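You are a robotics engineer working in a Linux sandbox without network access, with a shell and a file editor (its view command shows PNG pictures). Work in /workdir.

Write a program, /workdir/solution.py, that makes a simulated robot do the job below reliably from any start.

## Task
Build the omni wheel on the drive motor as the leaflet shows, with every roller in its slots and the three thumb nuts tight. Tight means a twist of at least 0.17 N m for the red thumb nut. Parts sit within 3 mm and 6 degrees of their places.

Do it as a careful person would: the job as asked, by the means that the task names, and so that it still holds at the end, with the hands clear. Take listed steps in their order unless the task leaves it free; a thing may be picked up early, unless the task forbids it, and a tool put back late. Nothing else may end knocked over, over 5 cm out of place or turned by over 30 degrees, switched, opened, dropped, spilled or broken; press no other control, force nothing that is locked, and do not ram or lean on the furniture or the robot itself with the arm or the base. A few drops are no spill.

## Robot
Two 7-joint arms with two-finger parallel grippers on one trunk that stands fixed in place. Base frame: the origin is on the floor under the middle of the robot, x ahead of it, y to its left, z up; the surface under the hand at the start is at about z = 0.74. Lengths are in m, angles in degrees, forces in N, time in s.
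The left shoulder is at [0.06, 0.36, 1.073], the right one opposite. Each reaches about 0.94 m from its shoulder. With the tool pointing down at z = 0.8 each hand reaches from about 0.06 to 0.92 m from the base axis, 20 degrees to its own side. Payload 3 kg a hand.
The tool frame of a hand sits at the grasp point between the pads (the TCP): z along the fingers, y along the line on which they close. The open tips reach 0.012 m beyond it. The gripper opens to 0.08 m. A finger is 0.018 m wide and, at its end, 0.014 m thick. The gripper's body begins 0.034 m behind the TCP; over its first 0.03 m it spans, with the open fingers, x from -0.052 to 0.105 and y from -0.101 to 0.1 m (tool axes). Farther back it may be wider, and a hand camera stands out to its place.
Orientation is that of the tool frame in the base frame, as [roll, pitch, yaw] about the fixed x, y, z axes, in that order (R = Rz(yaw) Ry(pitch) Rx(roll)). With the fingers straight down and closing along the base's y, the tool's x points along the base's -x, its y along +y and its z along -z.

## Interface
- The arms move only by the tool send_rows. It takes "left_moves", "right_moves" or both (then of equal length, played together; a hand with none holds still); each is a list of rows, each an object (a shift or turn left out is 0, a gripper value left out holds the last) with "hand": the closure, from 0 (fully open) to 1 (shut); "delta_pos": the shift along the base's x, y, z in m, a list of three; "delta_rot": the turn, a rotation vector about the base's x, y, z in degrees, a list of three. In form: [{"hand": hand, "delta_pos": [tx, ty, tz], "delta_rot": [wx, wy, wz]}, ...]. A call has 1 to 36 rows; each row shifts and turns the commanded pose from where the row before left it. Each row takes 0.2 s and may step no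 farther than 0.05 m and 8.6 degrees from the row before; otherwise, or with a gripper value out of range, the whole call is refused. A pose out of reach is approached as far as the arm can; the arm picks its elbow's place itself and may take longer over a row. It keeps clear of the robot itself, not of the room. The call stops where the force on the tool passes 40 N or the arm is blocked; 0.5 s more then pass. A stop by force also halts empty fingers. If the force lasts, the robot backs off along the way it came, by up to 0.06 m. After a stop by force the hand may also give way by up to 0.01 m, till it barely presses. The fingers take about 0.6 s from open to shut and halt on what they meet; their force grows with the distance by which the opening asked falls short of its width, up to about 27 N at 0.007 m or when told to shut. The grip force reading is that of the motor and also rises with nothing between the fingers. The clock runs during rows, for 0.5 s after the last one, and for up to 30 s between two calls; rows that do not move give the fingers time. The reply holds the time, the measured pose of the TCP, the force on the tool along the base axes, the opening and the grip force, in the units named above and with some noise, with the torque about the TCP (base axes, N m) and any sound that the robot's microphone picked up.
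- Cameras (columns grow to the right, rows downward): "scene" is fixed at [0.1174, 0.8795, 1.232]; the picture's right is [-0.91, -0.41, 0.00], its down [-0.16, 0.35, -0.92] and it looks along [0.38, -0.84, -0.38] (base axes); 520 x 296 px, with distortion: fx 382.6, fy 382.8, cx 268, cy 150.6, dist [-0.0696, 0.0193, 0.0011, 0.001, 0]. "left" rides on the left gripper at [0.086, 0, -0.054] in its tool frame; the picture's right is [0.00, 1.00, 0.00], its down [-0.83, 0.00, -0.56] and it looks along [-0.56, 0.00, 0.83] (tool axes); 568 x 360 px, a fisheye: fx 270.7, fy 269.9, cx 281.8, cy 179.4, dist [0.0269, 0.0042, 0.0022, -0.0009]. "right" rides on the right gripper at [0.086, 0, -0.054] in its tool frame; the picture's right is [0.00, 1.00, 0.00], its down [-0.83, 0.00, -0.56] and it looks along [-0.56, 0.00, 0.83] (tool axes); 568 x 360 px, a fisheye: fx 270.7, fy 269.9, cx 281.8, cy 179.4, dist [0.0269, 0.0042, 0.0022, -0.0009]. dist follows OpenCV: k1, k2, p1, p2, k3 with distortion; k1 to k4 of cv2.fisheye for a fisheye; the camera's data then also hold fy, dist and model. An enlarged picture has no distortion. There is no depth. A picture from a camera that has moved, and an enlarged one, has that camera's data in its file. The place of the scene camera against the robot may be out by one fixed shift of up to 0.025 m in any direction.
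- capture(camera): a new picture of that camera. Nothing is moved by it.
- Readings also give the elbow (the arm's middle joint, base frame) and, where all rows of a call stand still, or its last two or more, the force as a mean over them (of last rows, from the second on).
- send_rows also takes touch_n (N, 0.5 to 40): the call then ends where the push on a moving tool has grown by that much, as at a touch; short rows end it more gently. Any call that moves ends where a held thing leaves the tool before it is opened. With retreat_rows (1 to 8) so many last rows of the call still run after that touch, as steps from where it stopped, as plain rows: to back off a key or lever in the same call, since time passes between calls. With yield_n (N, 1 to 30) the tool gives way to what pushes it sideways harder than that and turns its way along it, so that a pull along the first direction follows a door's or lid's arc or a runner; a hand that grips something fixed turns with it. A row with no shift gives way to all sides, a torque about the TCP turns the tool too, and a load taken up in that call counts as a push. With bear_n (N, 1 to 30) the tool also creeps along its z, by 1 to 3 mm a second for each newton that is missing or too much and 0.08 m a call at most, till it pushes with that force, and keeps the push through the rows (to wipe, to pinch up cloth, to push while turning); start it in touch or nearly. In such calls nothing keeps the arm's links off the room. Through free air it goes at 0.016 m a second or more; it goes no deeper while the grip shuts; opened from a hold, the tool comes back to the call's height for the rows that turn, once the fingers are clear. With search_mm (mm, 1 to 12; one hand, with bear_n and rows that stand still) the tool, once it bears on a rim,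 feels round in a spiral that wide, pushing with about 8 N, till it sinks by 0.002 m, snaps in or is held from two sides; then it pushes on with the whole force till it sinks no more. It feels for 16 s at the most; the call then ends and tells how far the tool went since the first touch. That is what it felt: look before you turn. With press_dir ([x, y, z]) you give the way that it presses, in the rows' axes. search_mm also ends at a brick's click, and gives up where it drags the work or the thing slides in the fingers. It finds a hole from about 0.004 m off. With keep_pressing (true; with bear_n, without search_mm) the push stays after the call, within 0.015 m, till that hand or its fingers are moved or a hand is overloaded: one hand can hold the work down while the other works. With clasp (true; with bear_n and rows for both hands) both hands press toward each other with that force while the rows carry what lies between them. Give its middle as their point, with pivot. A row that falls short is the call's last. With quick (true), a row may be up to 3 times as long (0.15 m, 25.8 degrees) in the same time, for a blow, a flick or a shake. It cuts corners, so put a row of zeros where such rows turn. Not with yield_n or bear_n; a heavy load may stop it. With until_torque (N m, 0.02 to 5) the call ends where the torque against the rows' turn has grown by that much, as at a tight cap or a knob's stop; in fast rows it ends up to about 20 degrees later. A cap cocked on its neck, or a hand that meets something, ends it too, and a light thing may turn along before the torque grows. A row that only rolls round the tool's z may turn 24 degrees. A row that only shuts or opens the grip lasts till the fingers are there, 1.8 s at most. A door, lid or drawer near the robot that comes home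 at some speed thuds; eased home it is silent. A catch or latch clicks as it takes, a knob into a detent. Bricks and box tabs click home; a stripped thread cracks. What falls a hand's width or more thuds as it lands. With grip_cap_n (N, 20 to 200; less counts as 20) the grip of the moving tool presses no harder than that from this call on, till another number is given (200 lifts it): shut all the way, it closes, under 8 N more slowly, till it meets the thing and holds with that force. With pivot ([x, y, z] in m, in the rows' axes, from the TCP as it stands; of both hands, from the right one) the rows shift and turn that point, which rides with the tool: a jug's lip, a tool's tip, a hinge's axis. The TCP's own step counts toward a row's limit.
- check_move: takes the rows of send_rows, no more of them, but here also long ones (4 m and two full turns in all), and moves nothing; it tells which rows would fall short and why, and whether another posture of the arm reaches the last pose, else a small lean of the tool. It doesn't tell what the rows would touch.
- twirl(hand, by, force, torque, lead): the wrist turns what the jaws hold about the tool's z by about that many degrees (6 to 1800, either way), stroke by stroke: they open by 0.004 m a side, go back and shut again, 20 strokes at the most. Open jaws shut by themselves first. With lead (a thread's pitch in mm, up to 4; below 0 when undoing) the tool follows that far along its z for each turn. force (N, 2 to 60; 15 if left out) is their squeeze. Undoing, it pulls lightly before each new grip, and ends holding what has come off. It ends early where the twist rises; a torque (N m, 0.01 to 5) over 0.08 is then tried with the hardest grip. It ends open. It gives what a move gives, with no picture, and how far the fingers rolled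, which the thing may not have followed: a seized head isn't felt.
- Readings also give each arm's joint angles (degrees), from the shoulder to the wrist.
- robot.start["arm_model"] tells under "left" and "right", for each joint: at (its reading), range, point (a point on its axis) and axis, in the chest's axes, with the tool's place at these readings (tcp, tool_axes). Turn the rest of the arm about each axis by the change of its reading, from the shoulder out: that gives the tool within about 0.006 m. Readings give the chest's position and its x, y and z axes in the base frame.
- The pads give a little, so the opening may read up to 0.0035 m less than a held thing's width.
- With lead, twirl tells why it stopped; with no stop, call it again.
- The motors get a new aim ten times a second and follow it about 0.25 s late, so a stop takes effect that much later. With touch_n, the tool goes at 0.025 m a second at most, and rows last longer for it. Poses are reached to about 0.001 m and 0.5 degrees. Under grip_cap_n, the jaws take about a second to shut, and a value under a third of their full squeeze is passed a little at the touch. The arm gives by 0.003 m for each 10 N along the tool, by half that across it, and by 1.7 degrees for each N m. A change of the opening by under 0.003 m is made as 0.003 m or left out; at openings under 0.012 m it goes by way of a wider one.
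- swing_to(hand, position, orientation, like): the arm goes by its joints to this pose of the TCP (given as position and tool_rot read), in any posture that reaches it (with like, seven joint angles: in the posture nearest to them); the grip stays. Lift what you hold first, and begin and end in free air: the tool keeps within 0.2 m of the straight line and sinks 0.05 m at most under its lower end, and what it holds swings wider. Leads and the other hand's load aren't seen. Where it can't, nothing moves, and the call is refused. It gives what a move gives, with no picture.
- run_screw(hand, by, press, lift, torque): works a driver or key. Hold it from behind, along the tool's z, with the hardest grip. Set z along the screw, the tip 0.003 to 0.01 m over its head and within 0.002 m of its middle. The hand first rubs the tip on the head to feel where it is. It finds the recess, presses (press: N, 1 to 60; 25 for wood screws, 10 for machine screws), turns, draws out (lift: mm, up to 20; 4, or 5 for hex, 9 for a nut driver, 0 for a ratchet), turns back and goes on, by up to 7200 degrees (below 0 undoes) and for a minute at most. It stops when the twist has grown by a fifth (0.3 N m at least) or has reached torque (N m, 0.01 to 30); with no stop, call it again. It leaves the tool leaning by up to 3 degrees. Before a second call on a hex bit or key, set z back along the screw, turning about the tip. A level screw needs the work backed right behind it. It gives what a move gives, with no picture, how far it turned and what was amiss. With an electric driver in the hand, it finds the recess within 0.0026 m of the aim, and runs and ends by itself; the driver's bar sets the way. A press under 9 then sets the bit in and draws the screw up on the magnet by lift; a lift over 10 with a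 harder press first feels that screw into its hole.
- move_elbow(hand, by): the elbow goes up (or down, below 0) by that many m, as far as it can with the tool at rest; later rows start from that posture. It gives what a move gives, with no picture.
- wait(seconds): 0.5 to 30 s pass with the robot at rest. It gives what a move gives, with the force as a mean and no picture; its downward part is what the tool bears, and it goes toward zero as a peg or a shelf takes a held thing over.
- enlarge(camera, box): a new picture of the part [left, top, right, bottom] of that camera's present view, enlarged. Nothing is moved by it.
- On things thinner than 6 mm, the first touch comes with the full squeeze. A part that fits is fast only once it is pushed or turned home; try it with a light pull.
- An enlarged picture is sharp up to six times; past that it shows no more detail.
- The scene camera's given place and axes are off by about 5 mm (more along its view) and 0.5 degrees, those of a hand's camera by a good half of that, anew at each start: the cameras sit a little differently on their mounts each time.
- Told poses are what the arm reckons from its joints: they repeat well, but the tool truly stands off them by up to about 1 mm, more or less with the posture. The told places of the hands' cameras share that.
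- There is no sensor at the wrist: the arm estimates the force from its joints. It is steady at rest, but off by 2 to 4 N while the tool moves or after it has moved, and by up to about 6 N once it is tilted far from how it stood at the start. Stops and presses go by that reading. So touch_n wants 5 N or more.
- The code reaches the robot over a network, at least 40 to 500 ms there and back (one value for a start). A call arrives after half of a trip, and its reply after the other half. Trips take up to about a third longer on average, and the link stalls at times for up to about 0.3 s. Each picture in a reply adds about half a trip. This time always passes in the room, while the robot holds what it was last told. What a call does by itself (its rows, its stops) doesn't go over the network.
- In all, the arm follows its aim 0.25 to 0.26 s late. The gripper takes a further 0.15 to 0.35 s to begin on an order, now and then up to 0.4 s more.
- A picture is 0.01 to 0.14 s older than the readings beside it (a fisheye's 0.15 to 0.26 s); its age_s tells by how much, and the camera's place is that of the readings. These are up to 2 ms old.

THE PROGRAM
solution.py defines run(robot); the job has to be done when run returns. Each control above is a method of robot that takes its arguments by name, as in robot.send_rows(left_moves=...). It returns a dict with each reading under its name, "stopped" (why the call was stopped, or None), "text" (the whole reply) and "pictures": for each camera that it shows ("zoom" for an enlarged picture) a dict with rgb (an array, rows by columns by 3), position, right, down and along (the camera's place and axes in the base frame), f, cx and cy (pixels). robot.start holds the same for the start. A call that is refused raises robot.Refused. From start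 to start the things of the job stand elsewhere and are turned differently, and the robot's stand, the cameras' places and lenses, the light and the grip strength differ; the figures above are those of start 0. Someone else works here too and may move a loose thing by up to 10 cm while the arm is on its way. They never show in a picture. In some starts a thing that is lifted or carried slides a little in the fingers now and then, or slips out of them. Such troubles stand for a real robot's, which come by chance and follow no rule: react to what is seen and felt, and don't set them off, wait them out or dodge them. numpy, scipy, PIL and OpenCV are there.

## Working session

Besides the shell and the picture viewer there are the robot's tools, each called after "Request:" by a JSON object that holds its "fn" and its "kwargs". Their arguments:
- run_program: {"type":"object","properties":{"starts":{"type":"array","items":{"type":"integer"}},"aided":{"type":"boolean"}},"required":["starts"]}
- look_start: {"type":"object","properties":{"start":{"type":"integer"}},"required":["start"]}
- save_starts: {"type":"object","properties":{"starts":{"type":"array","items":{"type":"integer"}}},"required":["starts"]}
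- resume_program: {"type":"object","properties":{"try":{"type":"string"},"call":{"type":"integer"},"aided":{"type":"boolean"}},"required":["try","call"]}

Start 0 reads:
time_s: 0.0
left_position: [0.6752, 0.1407, 1.0001]
left_tool_rot: [-179.9, 0.0, -179.9]
left_wrist_force: [0.0, 0.0, 0.0]
left_torque: [0.0, 0.0, 0.0]
left_opening: 0.08
left_gripper_force: 0.0
left_joint angles: [16.2, 21.8, 3.8, 99.5, -1.5, 58.7, 20.7]
left_elbow: [0.245, 0.3009, 1.336]
right_position: [0.4421, -0.2681, 1.0201]
right_tool_rot: [180.0, 0.0, -179.9]
right_wrist_force: [0.0, 0.0, 0.0]
right_torque: [0.0, 0.0, 0.0]
right_opening: 0.08
right_gripper_force: 0.0
right_joint angles: [8.0, -23.5, 5.5, 150.9, 2.8, 52.5, 11.3]
right_elbow: [0.0088, -0.3588, 1.396]
chest position: [0.0002, -0.0, 1.073]
chest axes: [[1.0, 0.0, 0.0], [0.0, 1.0, 0.0], [0.0, 0.0, 1.0]]
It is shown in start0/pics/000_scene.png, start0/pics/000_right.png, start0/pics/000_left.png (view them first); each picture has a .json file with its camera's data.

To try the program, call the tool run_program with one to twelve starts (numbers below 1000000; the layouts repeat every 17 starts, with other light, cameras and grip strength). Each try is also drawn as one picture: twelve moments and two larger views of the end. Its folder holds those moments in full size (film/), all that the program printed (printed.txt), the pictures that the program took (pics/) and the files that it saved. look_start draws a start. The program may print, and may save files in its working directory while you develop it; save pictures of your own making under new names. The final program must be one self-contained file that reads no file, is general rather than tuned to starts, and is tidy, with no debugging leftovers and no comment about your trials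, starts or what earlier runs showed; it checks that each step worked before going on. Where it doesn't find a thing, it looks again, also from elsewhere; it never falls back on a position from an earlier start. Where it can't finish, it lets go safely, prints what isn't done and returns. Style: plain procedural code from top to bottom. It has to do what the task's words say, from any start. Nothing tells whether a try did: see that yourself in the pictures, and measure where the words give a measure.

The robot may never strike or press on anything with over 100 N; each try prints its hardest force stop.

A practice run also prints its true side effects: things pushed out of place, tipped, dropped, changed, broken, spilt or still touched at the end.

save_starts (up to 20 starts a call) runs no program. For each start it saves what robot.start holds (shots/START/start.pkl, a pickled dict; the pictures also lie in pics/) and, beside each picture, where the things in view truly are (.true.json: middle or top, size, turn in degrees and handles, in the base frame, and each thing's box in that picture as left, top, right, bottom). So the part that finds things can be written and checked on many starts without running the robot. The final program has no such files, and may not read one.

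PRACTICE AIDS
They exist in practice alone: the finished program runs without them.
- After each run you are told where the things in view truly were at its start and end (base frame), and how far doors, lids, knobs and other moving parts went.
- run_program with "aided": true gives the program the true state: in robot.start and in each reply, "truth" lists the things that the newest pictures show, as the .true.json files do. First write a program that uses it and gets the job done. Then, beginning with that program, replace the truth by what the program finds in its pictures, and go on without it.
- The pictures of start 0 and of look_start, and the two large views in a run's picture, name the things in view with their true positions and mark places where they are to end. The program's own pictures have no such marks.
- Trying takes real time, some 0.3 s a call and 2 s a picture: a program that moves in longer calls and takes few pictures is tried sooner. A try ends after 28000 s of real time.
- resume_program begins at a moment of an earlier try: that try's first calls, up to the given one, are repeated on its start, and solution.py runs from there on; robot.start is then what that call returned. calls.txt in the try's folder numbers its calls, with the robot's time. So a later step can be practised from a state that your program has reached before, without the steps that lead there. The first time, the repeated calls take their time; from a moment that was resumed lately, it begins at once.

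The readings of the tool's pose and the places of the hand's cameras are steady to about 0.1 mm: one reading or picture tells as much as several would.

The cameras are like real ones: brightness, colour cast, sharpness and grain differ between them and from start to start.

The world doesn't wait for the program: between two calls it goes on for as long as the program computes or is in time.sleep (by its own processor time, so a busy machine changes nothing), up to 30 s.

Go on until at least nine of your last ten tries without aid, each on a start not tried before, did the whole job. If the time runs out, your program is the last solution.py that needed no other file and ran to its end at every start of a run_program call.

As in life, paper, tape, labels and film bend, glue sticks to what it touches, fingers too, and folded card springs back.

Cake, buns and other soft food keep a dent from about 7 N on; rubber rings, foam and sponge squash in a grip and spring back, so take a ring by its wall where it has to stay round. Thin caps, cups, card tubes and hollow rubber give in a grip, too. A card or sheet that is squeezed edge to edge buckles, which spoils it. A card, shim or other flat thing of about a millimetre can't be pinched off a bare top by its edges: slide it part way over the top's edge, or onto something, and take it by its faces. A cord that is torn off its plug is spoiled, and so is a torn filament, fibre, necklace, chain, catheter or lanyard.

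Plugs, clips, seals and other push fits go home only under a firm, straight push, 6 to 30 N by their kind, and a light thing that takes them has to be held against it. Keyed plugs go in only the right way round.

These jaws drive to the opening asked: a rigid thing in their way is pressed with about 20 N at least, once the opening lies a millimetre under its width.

```bash
cd /workdir && ls -laR . | head -60 && cat start0/pics/*.json
```

```text
.:
total 16
drwxr-xr-x  4 agent agent 4096 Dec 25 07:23 .
drwxr-xr-x 22 root  root  4096 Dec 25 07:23 ..
drwxr-xr-x  2 agent agent 4096 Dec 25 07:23 pics
drwxr-xr-x  3 agent agent 4096 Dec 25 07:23 start0

./pics:
total 8
drwxr-xr-x 2 agent agent 4096 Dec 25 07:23 .
drwxr-xr-x 4 agent agent 4096 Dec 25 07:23 ..

./start0:
total 12
drwxr-xr-x 3 agent agent 4096 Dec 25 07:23 .
drwxr-xr-x 4 agent agent 4096 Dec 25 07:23 ..
drwxr-xr-x 2 agent agent 4096 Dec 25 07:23 pics

./start0/pics:
total 856
drwxr-xr-x 2 agent agent   4096 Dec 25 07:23 .
drwxr-xr-x 3 agent agent   4096 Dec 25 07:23 ..
-rw-r--r-- 1 agent agent    272 Jan  1  1970 000_left.json
-rw-r--r-- 1 agent agent 295059 Jan  1  1970 000_left.png
-rw-r--r-- 1 agent agent    267 Jan  1  1970 000_right.json
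-rw-r--r-- 1 agent agent 307885 Jan  1  1970 000_right.png
-rw-r--r-- 1 agent agent    275 Jan  1  1970 000_scene.json
-rw-r--r-- 1 agent agent 244154 Jan  1  1970 000_scene.png
{"position": [0.5898, 0.1406, 1.0548], "right": [-0.0029, 1.0, -0.0019], "down": [0.8261, 0.0034, 0.5635], "along": [0.5635, 0.0001, -0.8261], "f": 270.7, "cx": 281.8, "cy": 179.4, "fy": 269.9, "dist": [0.0269, 0.0042, 0.0022, -0.0009], "model": "fisheye", "age_s": 0.233}{"position": [0.356, -0.2687, 1.075], "right": [-0.0023, 1.0, 0.0002], "down": [0.8265, 0.0017, 0.563], "along": [0.563, 0.0015, -0.8265], "f": 270.7, "cx": 281.8, "cy": 179.4, "fy": 269.9, "dist": [0.0269, 0.0042, 0.0022, -0.0009], "model": "fisheye", "age_s": 0.22}{"position": [0.1174, 0.8795, 1.232], "right": [-0.9109, -0.4125, 0.0], "down": [-0.1586, 0.3503, -0.9231], "along": [0.3808, -0.8409, -0.3845], "f": 382.6, "cx": 268.0, "cy": 150.6, "fy": 382.8, "dist": [-0.0696, 0.0193, 0.0011, 0.001, 0], "model": "radial", "age_s": 0.111}
```

View /workdir/start0/pics/000_scene.png

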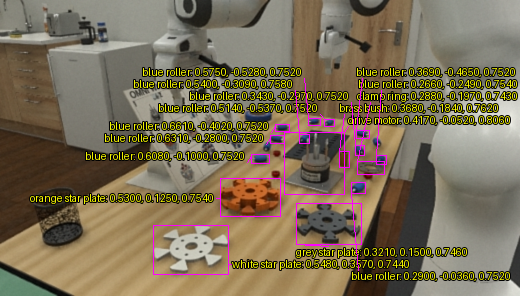

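View /workdir/start0/pics/000_right.png

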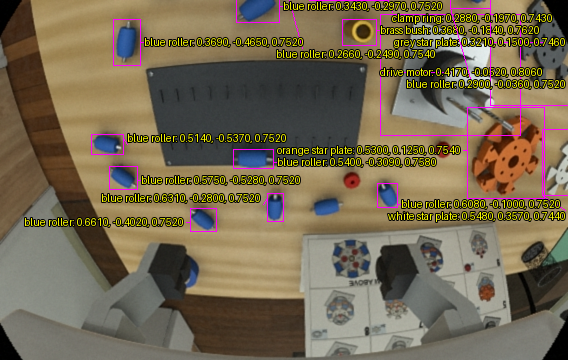

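View /workdir/start0/pics/000_left.png

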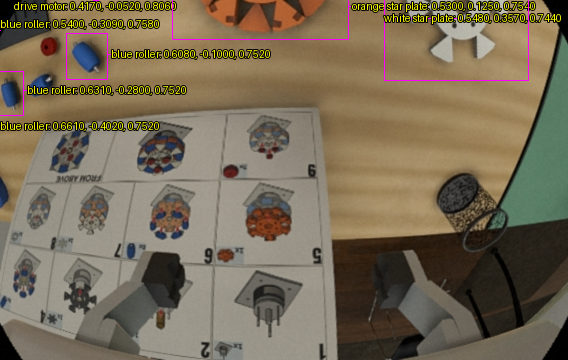

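Request:
{"fn": "save_starts", "kwargs": {"starts": [0,1,2,3,4,5,6,7,8,9,10,11,12,13,14,15,16]}}

```text
shots/0: start.pkl, pics/000_scene.true.json, pics/000_right.true.json, pics/000_left.true.json
shots/1: start.pkl, pics/000_scene.true.json, pics/000_right.true.json, pics/000_left.true.json
shots/2: start.pkl, pics/000_scene.true.json, pics/000_right.true.json, pics/000_left.true.json
shots/3: start.pkl, pics/000_scene.true.json, pics/000_right.true.json, pics/000_left.true.json
shots/4: start.pkl, pics/000_scene.true.json, pics/000_right.true.json, pics/000_left.true.json
shots/5: start.pkl, pics/000_scene.true.json, pics/000_right.true.json, pics/000_left.true.json
shots/6: start.pkl, pics/000_scene.true.json, pics/000_right.true.json, pics/000_left.true.json
shots/7: start.pkl, pics/000_scene.true.json, pics/000_right.true.json, pics/000_left.true.json
shots/8: start.pkl, pics/000_scene.true.json, pics/000_right.true.json, pics/000_left.true.json
shots/9: start.pkl, pics/000_scene.true.json, pics/000_right.true.json, pics/000_left.true.json
shots/10: start.pkl, pics/000_scene.true.json, pics/000_right.true.json, pics/000_left.true.json
shots/11: start.pkl, pics/000_scene.true.json, pics/000_right.true.json, pics/000_left.true.json
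shots/12: start.pkl, pics/000_scene.true.json, pics/000_right.true.json, pics/000_left.true.json
shots/13: start.pkl, pics/000_scene.true.json, pics/000_right.true.json, pics/000_left.true.json
shots/14: start.pkl, pics/000_scene.true.json, pics/000_right.true.json, pics/000_left.true.json
shots/15: start.pkl, pics/000_scene.true.json, pics/000_right.true.json, pics/000_left.true.json
shots/16: start.pkl, pics/000_scene.true.json, pics/000_right.true.json, pics/000_left.true.json
```

Request:
{"fn": "look_start", "kwargs": {"start": 1}}

```text
time_s: 0.0
left_position: [0.5424, 0.288, 1.0127]
left_tool_rot: [180.0, 0.0, 179.9]
left_wrist_force: [0.0, 0.0, 0.0]
left_torque: [0.0, 0.0, 0.0]
left_opening: 0.0801
left_gripper_force: 0.1
left_joint angles: [5.4, -6.1, 3.1, 134.9, 0.4, 51.2, 8.1]
left_elbow: [0.108, 0.3509, 1.396]
right_position: [0.6903, -0.1091, 1.0406]
right_tool_rot: [-180.0, 0.0, 180.0]
right_wrist_force: [0.0, 0.0, 0.0]
right_torque: [0.0, 0.0, 0.0]
right_opening: 0.0801
right_gripper_force: 0.1
right_joint angles: [18.5, 24.4, 3.9, 89.4, -1.8, 66.2, 22.8]
right_elbow: [0.2529, -0.289, 1.327]
chest position: [-0.0001, -0.0, 1.0729]
chest axes: [[1.0, 0.0, 0.0], [0.0, 1.0, 0.0], [0.0, 0.0, 1.0]]
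pictures: runs/002_start1/pics/000_scene.png, runs/002_start1/pics/000_right.png, runs/002_start1/pics/000_left.png
```

```bash
cd /workdir && ls -R shots/0 runs; for f in shots/0/pics/*.true.json; do echo $f; python3 -c "
import json,sys
d=json.load(open('$f'))
print(type(d))
for t in (d if isinstance(d,list) else d.items()): print(t)
"; done; python3 -c "
import pickle
d=pickle.load(open('shots/0/start.pkl','rb'))
for k,v in d.items():
    if k=='pictures':
        for c,p in v.items(): print(c,{a:(b if a!='rgb' else b.shape) for a,b in p.items()})
    else: print(k,':',v)
"; nproc; free -g; python3 -V; pip list 2>/dev/null
```

```text
runs:
002_start1

runs/002_start1:
pics

runs/002_start1/pics:
000_left.json
000_left.png
000_right.json
000_right.png
000_scene.json
000_scene.png

shots/0:
pics
start.pkl

shots/0/pics:
000_left.json
000_left.png
000_left.true.json
000_right.json
000_right.png
000_right.true.json
000_scene.json
000_scene.png
000_scene.true.json
shots/0/pics/000_left.true.json
<class 'dict'>
('time_s', 0.0)
('things', [{'name': 'drive motor', 'centre': [0.417, -0.052, 0.806], 'size': [0.13, 0.13, 0.131], 'yaw': 175.0, 'tilt': 0, 'foot_top_z': [0.74, 0.871], 'box': [14, -130, 182, -7]}, {'name': 'brass bush', 'centre': [0.368, -0.184, 0.762], 'size': [0.025, 0.025, 0.044], 'yaw': 55.0, 'tilt': 0, 'foot_top_z': [0.74, 0.784]}, {'name': 'grey star plate', 'centre': [0.321, 0.15, 0.746], 'size': [0.141, 0.149, 0.012], 'yaw': -38.0, 'tilt': 0, 'foot_top_z': [0.74, 0.752]}, {'name': 'orange star plate', 'centre': [0.53, 0.125, 0.754], 'size': [0.149, 0.149, 0.028], 'yaw': -98.0, 'tilt': 0, 'foot_top_z': [0.74, 0.768], 'box': [172, -105, 348, 39]}, {'name': 'white star plate', 'centre': [0.548, 0.357, 0.744], 'size': [0.149, 0.141, 0.008], 'yaw': -75.0, 'tilt':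 0, 'foot_top_z': [0.74, 0.748], 'box': [384, -76, 528, 80]}, {'name': 'clamp ring', 'centre': [0.288, -0.197, 0.743], 'size': [0.078, 0.078, 0.007], 'yaw': 88.0, 'tilt': 0, 'foot_top_z': [0.74, 0.747]}, {'name': 'blue roller', 'centre': [0.631, -0.28, 0.752], 'size': [0.054, 0.024, 0.025], 'yaw': 177.0, 'tilt': 0, 'foot_top_z': [0.74, 0.765], 'box': [-4, 71, 23, 115]}, {'name': 'blue roller', 'centre': [0.266, -0.249, 0.754], 'size': [0.054, 0.024, 0.025], 'yaw': 85.0, 'tilt': 12, 'foot_top_z': [0.736, 0.772]}, {'name': 'blue roller', 'centre': [0.343, -0.297, 0.752], 'size': [0.054, 0.024, 0.025], 'yaw': 123.0, 'tilt': 0, 'foot_top_z': [0.74, 0.765]}, {'name': 'blue roller', 'centre': [0.514, -0.537, 0.752], 'size': [0.054, 0.024, 0.025], 'yaw': -105.0, 'tilt': 0, 'foot_top_z': [0.74, 0.765]}, {'name': 'blue roller', 'centre': [0.54, -0.309, 0.758], 'size': [0.054, 0.024, 0.025], 'yaw': -91.0, 'tilt': 0, 'foot_top_z': [0.746, 0.771], 'box': [-23, 27, -2, 56]}, {'name': 'blue roller', 'centre': [0.661, -0.402, 0.752], 'size': [0.054, 0.024, 0.025], 'yaw': -141.0, 'tilt': 0, 'foot_top_z': [0.74, 0.765], 'box': [-31, 103, -8, 134]}, {'name': 'blue roller', 'centre': [0.608, -0.1, 0.752], 'size': [0.054, 0.024, 0.025], 'yaw': -145.0, 'tilt': 0, 'foot_top_z': [0.74, 0.765], 'box': [66, 33, 107, 79]}, {'name': 'blue roller', 'centre': [0.369, -0.465, 0.752], 'size': [0.054, 0.024, 0.025], 'yaw': -18.0, 'tilt': 0, 'foot_top_z': [0.74, 0.765]}, {'name': 'blue roller', 'centre': [0.29, -0.036, 0.752], 'size': [0.054, 0.024, 0.025], 'yaw': -110.0, 'tilt': 0, 'foot_top_z': [0.74, 0.765]}, {'name': 'blue roller', 'centre': [0.575, -0.528, 0.752], 'size': [0.054, 0.024, 0.025], 'yaw': 48.0, 'tilt': 0, 'foot_top_z': [0.74, 0.765]}])
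shots/0/pics/000_right.true.json
<class 'dict'>
('time_s', 0.0)
('things', [{'name': 'drive motor', 'centre': [0.417, -0.052, 0.806], 'size': [0.13, 0.13, 0.131], 'yaw': 175.0, 'tilt': 0, 'foot_top_z': [0.74, 0.871], 'box': [380, 14, 520, 135]}, {'name': 'brass bush', 'centre': [0.368, -0.184, 0.762], 'size': [0.025, 0.025, 0.044], 'yaw': 55.0, 'tilt': 0, 'foot_top_z': [0.74, 0.784], 'box': [342, 19, 376, 45]}, {'name': 'grey star plate', 'centre': [0.321, 0.15, 0.746], 'size': [0.141, 0.149, 0.012], 'yaw': -38.0, 'tilt': 0, 'foot_top_z': [0.74, 0.752], 'box': [490, -37, 596, 105]}, {'name': 'orange star plate', 'centre': [0.53, 0.125, 0.754], 'size': [0.149, 0.149, 0.028], 'yaw': -98.0, 'tilt': 0, 'foot_top_z': [0.74, 0.768], 'box': [467, 107, 544, 198]}, {'name': 'white star plate', 'centre': [0.548, 0.357, 0.744], 'size': [0.149, 0.141, 0.008], 'yaw': -75.0, 'tilt': 0, 'foot_top_z': [0.74, 0.748], 'box': [542, 129, 589, 195]}, {'name': 'clamp ring', 'centre': [0.288, -0.197, 0.743], 'size': [0.078, 0.078, 0.007], 'yaw': 88.0, 'tilt': 0, 'foot_top_z': [0.74, 0.747], 'box': [309, -72, 388, 0]}, {'name': 'blue roller', 'centre': [0.631, -0.28, 0.752], 'size': [0.054, 0.024, 0.025], 'yaw': 177.0, 'tilt': 0, 'foot_top_z': [0.74, 0.765], 'box': [267, 193, 283, 221]}, {'name': 'blue roller', 'centre': [0.266, -0.249, 0.754], 'size': [0.054, 0.024, 0.025], 'yaw': 85.0, 'tilt': 12, 'foot_top_z': [0.736, 0.772], 'box': [276, -71, 328, -48]}, {'name': 'blue roller', 'centre': [0.343, -0.297, 0.752], 'size': [0.054, 0.024, 0.025], 'yaw': 123.0, 'tilt': 0, 'foot_top_z': [0.74, 0.765], 'box': [236, -10, 279, 22]}, {'name': 'blue roller', 'centre': [0.514, -0.537, 0.752], 'size': [0.054, 0.024, 0.025], 'yaw': -105.0, 'tilt': 0, 'foot_top_z': [0.74, 0.765], 'box': [91, 134, 123, 154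]}, {'name': 'blue roller', 'centre': [0.54, -0.309, 0.758], 'size': [0.054, 0.024, 0.025], 'yaw': -91.0, 'tilt': 0, 'foot_top_z': [0.746, 0.771], 'box': [233, 149, 273, 168]}, {'name': 'blue roller', 'centre': [0.661, -0.402, 0.752], 'size': [0.054, 0.024, 0.025], 'yaw': -141.0, 'tilt': 0, 'foot_top_z': [0.74, 0.765], 'box': [190, 208, 216, 231]}, {'name': 'blue roller', 'centre': [0.608, -0.1, 0.752], 'size': [0.054, 0.024, 0.025], 'yaw': -145.0, 'tilt': 0, 'foot_top_z': [0.74, 0.765], 'box': [377, 183, 397, 207]}, {'name': 'blue roller', 'centre': [0.369, -0.465, 0.752], 'size': [0.054, 0.024, 0.025], 'yaw': -18.0, 'tilt': 0, 'foot_top_z': [0.74, 0.765], 'box': [113, 19, 140, 65]}, {'name': 'blue roller', 'centre': [0.29, -0.036, 0.752], 'size': [0.054, 0.024, 0.025], 'yaw': -110.0, 'tilt': 0, 'foot_top_z': [0.74, 0.765], 'box': [450, -30, 490, 8]}, {'name': 'blue roller', 'centre': [0.575, -0.528, 0.752], 'size': [0.054, 0.024, 0.025], 'yaw': 48.0, 'tilt': 0, 'foot_top_z': [0.74, 0.765], 'box': [109, 166, 137, 189]}])
shots/0/pics/000_scene.true.json
<class 'dict'>
('time_s', 0.0)
('things', [{'name': 'drive motor', 'centre': [0.417, -0.052, 0.806], 'size': [0.13, 0.13, 0.131], 'yaw': 175.0, 'tilt': 0, 'foot_top_z': [0.74, 0.871], 'box': [284, 132, 344, 194]}, {'name': 'brass bush', 'centre': [0.368, -0.184, 0.762], 'size': [0.025, 0.025, 0.044], 'yaw': 55.0, 'tilt': 0, 'foot_top_z': [0.74, 0.784], 'box': [339, 151, 349, 167]}, {'name': 'grey star plate', 'centre': [0.321, 0.15, 0.746], 'size': [0.141, 0.149, 0.012], 'yaw': -38.0, 'tilt': 0, 'foot_top_z': [0.74, 0.752], 'box': [296, 203, 361, 244]}, {'name': 'orange star plate', 'centre': [0.53, 0.125, 0.754], 'size': [0.149, 0.149, 0.028], 'yaw': -98.0, 'tilt': 0, 'foot_top_z': [0.74, 0.768], 'box': [220, 178, 280,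 216]}, {'name': 'white star plate', 'centre': [0.548, 0.357, 0.744], 'size': [0.149, 0.141, 0.008], 'yaw': -75.0, 'tilt': 0, 'foot_top_z': [0.74, 0.748], 'box': [153, 225, 228, 274]}, {'name': 'clamp ring', 'centre': [0.288, -0.197, 0.743], 'size': [0.078, 0.078, 0.007], 'yaw': 88.0, 'tilt': 0, 'foot_top_z': [0.74, 0.747], 'box': [357, 161, 384, 174]}, {'name': 'blue roller', 'centre': [0.631, -0.28, 0.752], 'size': [0.054, 0.024, 0.025], 'yaw': 177.0, 'tilt': 0, 'foot_top_z': [0.74, 0.765], 'box': [270, 135, 284, 143]}, {'name': 'blue roller', 'centre': [0.266, -0.249, 0.754], 'size': [0.054, 0.024, 0.025], 'yaw': 85.0, 'tilt': 12, 'foot_top_z': [0.736, 0.772], 'box': [376, 155, 386, 164]}, {'name': 'blue roller', 'centre': [0.343, -0.297, 0.752], 'size': [0.054, 0.024, 0.025], 'yaw': 123.0, 'tilt': 0, 'foot_top_z': [0.74, 0.765], 'box': [355, 145, 364, 155]}, {'name': 'blue roller', 'centre': [0.514, -0.537, 0.752], 'size': [0.054, 0.024, 0.025], 'yaw': -105.0, 'tilt': 0, 'foot_top_z': [0.74, 0.765], 'box': [324, 119, 334, 126]}, {'name': 'blue roller', 'centre': [0.54, -0.309, 0.758], 'size': [0.054, 0.024, 0.025], 'yaw': -91.0, 'tilt': 0, 'foot_top_z': [0.746, 0.771], 'box': [299, 134, 309, 143]}, {'name': 'blue roller', 'centre': [0.661, -0.402, 0.752], 'size': [0.054, 0.024, 0.025], 'yaw': -141.0, 'tilt': 0, 'foot_top_z': [0.74, 0.765], 'box': [275, 124, 289, 131]}, {'name': 'blue roller', 'centre': [0.608, -0.1, 0.752], 'size': [0.054, 0.024, 0.025], 'yaw': -145.0, 'tilt': 0, 'foot_top_z': [0.74, 0.765], 'box': [251, 154, 269, 163]}, {'name': 'blue roller', 'centre': [0.369, -0.465, 0.752], 'size': [0.054, 0.024, 0.025], 'yaw': -18.0, 'tilt': 0, 'foot_top_z': [0.74, 0.765], 'box': [356, 130, 369, 138]}, {'name': 'blue roller', 'centre': [0.29, -0.036, 0.752], 'size':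 [0.054, 0.024, 0.025], 'yaw': -110.0, 'tilt': 0, 'foot_top_z': [0.74, 0.765], 'box': [351, 182, 365, 193]}, {'name': 'blue roller', 'centre': [0.575, -0.528, 0.752], 'size': [0.054, 0.024, 0.025], 'yaw': 48.0, 'tilt': 0, 'foot_top_z': [0.74, 0.765], 'box': [308, 118, 320, 125]}])
stopped : None
text : time_s: 0.0
left_position: [0.6752, 0.1407, 1.0001]
left_tool_rot: [-179.9, 0.0, -179.9]
left_wrist_force: [0.0, 0.0, 0.0]
left_torque: [0.0, 0.0, 0.0]
left_opening: 0.08
left_gripper_force: 0.0
left_joint angles: [16.2, 21.8, 3.8, 99.5, -1.5, 58.7, 20.7]
left_elbow: [0.245, 0.3009, 1.336]
right_position: [0.4421, -0.2681, 1.0201]
right_tool_rot: [180.0, 0.0, -179.9]
right_wrist_force: [0.0, 0.0, 0.0]
right_torque: [0.0, 0.0, 0.0]
right_opening: 0.08
right_gripper_force: 0.0
right_joint angles: [8.0, -23.5, 5.5, 150.9, 2.8, 52.5, 11.3]
right_elbow: [0.0088, -0.3588, 1.396]
chest position: [0.0002, -0.0, 1.073]
chest axes: [[1.0, 0.0, 0.0], [0.0, 1.0, 0.0], [0.0, 0.0, 1.0]]
time_s : 0.0
left_position : [0.6752, 0.1407, 1.0001]
left_tool_rot : [-179.9, 0.0, -179.9]
left_wrist_force : [0.0, 0.0, 0.0]
left_torque : [0.0, 0.0, 0.0]
left_opening : 0.08
left_gripper_force : 0.0
left_joint angles : [16.2, 21.8, 3.8, 99.5, -1.5, 58.7, 20.7]
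left_elbow : [0.245, 0.3009, 1.336]
right_position : [0.4421, -0.2681, 1.0201]
right_tool_rot : [180.0, 0.0, -179.9]
right_wrist_force : [0.0, 0.0, 0.0]
right_torque : [0.0, 0.0, 0.0]
right_opening : 0.08
right_gripper_force : 0.0
right_joint angles : [8.0, -23.5, 5.5, 150.9, 2.8, 52.5, 11.3]
right_elbow : [0.0088, -0.3588, 1.396]
chest position : [0.0002, -0.0, 1.073]
chest axes : [[1.0, 0.0, 0.0], [0.0, 1.0, 0.0], [0.0, 0.0, 1.0]]
scene {'position': array([0.1174, 0.8795, 1.232 ]), 'right': array([-0.9109, -0.4125,  0.    ]), 'down': array([-0.1586,  0.3503, -0.9231]), 'along': array([ 0.3808, -0.8409, -0.3845]), 'f': 382.6, 'cx': 268.0, 'cy': 150.6, 'fy': 382.8, 'dist': array([-0.0696,  0.0193,  0.0011,  0.001 ,  0.    ]), 'model': 'radial', 'age_s': 0.111, 'rgb': (296, 520, 3)}
right {'position': array([ 0.356 , -0.2687,  1.075 ]), 'right': array([-2.3e-03,  1.0e+00,  2.0e-04]), 'down': array([0.8265, 0.0017, 0.563 ]), 'along': array([ 0.563 ,  0.0015, -0.8265]), 'f': 270.7, 'cx': 281.8, 'cy': 179.4, 'fy': 269.9, 'dist': array([ 0.0269,  0.0042,  0.0022, -0.0009]), 'model': 'fisheye', 'age_s': 0.22, 'rgb': (360, 568, 3)}
left {'position': array([0.5898, 0.1406, 1.0548]), 'right': array([-0.0029,  1.    , -0.0019]), 'down': array([0.8261, 0.0034, 0.5635]), 'along': array([ 5.635e-01,  1.000e-04, -8.261e-01]), 'f': 270.7, 'cx': 281.8, 'cy': 179.4, 'fy': 269.9, 'dist': array([ 0.0269,  0.0042,  0.0022, -0.0009]), 'model': 'fisheye', 'age_s': 0.233, 'rgb': (360, 568, 3)}
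arm_model : {'left': {'at': [16.21, 21.83, 3.83, 99.49, -1.53, 58.66, 20.67], 'range': [[-164.0, 164.0], [-99.0, 99.0], [-164.0, 164.0], [6.0, 174.0], [-164.0, 164.0], [-33.0, 179.0], [-209.0, 119.0]], 'point': [[0.06, 0.36, 0.0], [0.06, 0.36, 0.0], [0.1728, 0.3272, 0.2933], [0.2447, 0.3006, 0.2627], [0.5927, 0.172, 0.1339], [0.5927, 0.172, 0.1339], [0.6752, 0.1409, 0.027]], 'axis': [[0.0, 0.0, -1.0], [0.2792, 0.9602, 0.0], [-0.357, 0.1038, -0.9283], [0.3382, 0.9407, -0.0249], [-0.7999, 0.3013, 0.519], [0.3513, 0.9363, -0.0021], [-0.0005, 0.0024, 1.0]], 'slides': [False, False, False, False, False, False, False], 'tcp': [0.6752, 0.1406, -0.073], 'tool_axes': [[-1.0, -0.0018, -0.0005], [-0.0018, 1.0, -0.0024], [0.0005, -0.0024, -1.0]]}, 'right': {'at': [7.97, -23.47, 5.54, 150.91, 2.76, 52.48, 11.29], 'range': [[-164.0, 164.0], [-99.0, 99.0], [-164.0, 164.0], [6.0, 174.0], [-164.0, 164.0], [-33.0, 179.0], [-209.0, 119.0]], 'point': [[0.06, -0.36, 0.0], [0.06, -0.36, 0.0], [-0.0646, -0.3774, 0.2899], [0.0088, -0.3591, 0.3226], [0.3559, -0.2853, 0.1541], [0.3559, -0.2853, 0.1541], [0.4422, -0.268, 0.0471]], 'axis': [[0.0, 0.0, 1.0], [-0.1386, 0.9903, 0.0], [-0.3944, -0.0552, 0.9173], [-0.2256, 0.9735, -0.0384], [0.7777, 0.1562, -0.6089], [-0.1971, 0.9804, -0.0002], [0.0002, -0.0002, -1.0]], 'slides': [False, False, False, False, False, False, False], 'tcp': [0.4422, -0.268, -0.0529], 'tool_axes': [[-1.0, -0.0013, -0.0002], [-0.0013, 1.0, -0.0002], [0.0002, -0.0002, -1.0]]}}
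2
               total        used        free      shared  buff/cache   available
Mem:               3           0           3           0           0           3
Swap:              0           0           0
Python 3.13.15
```

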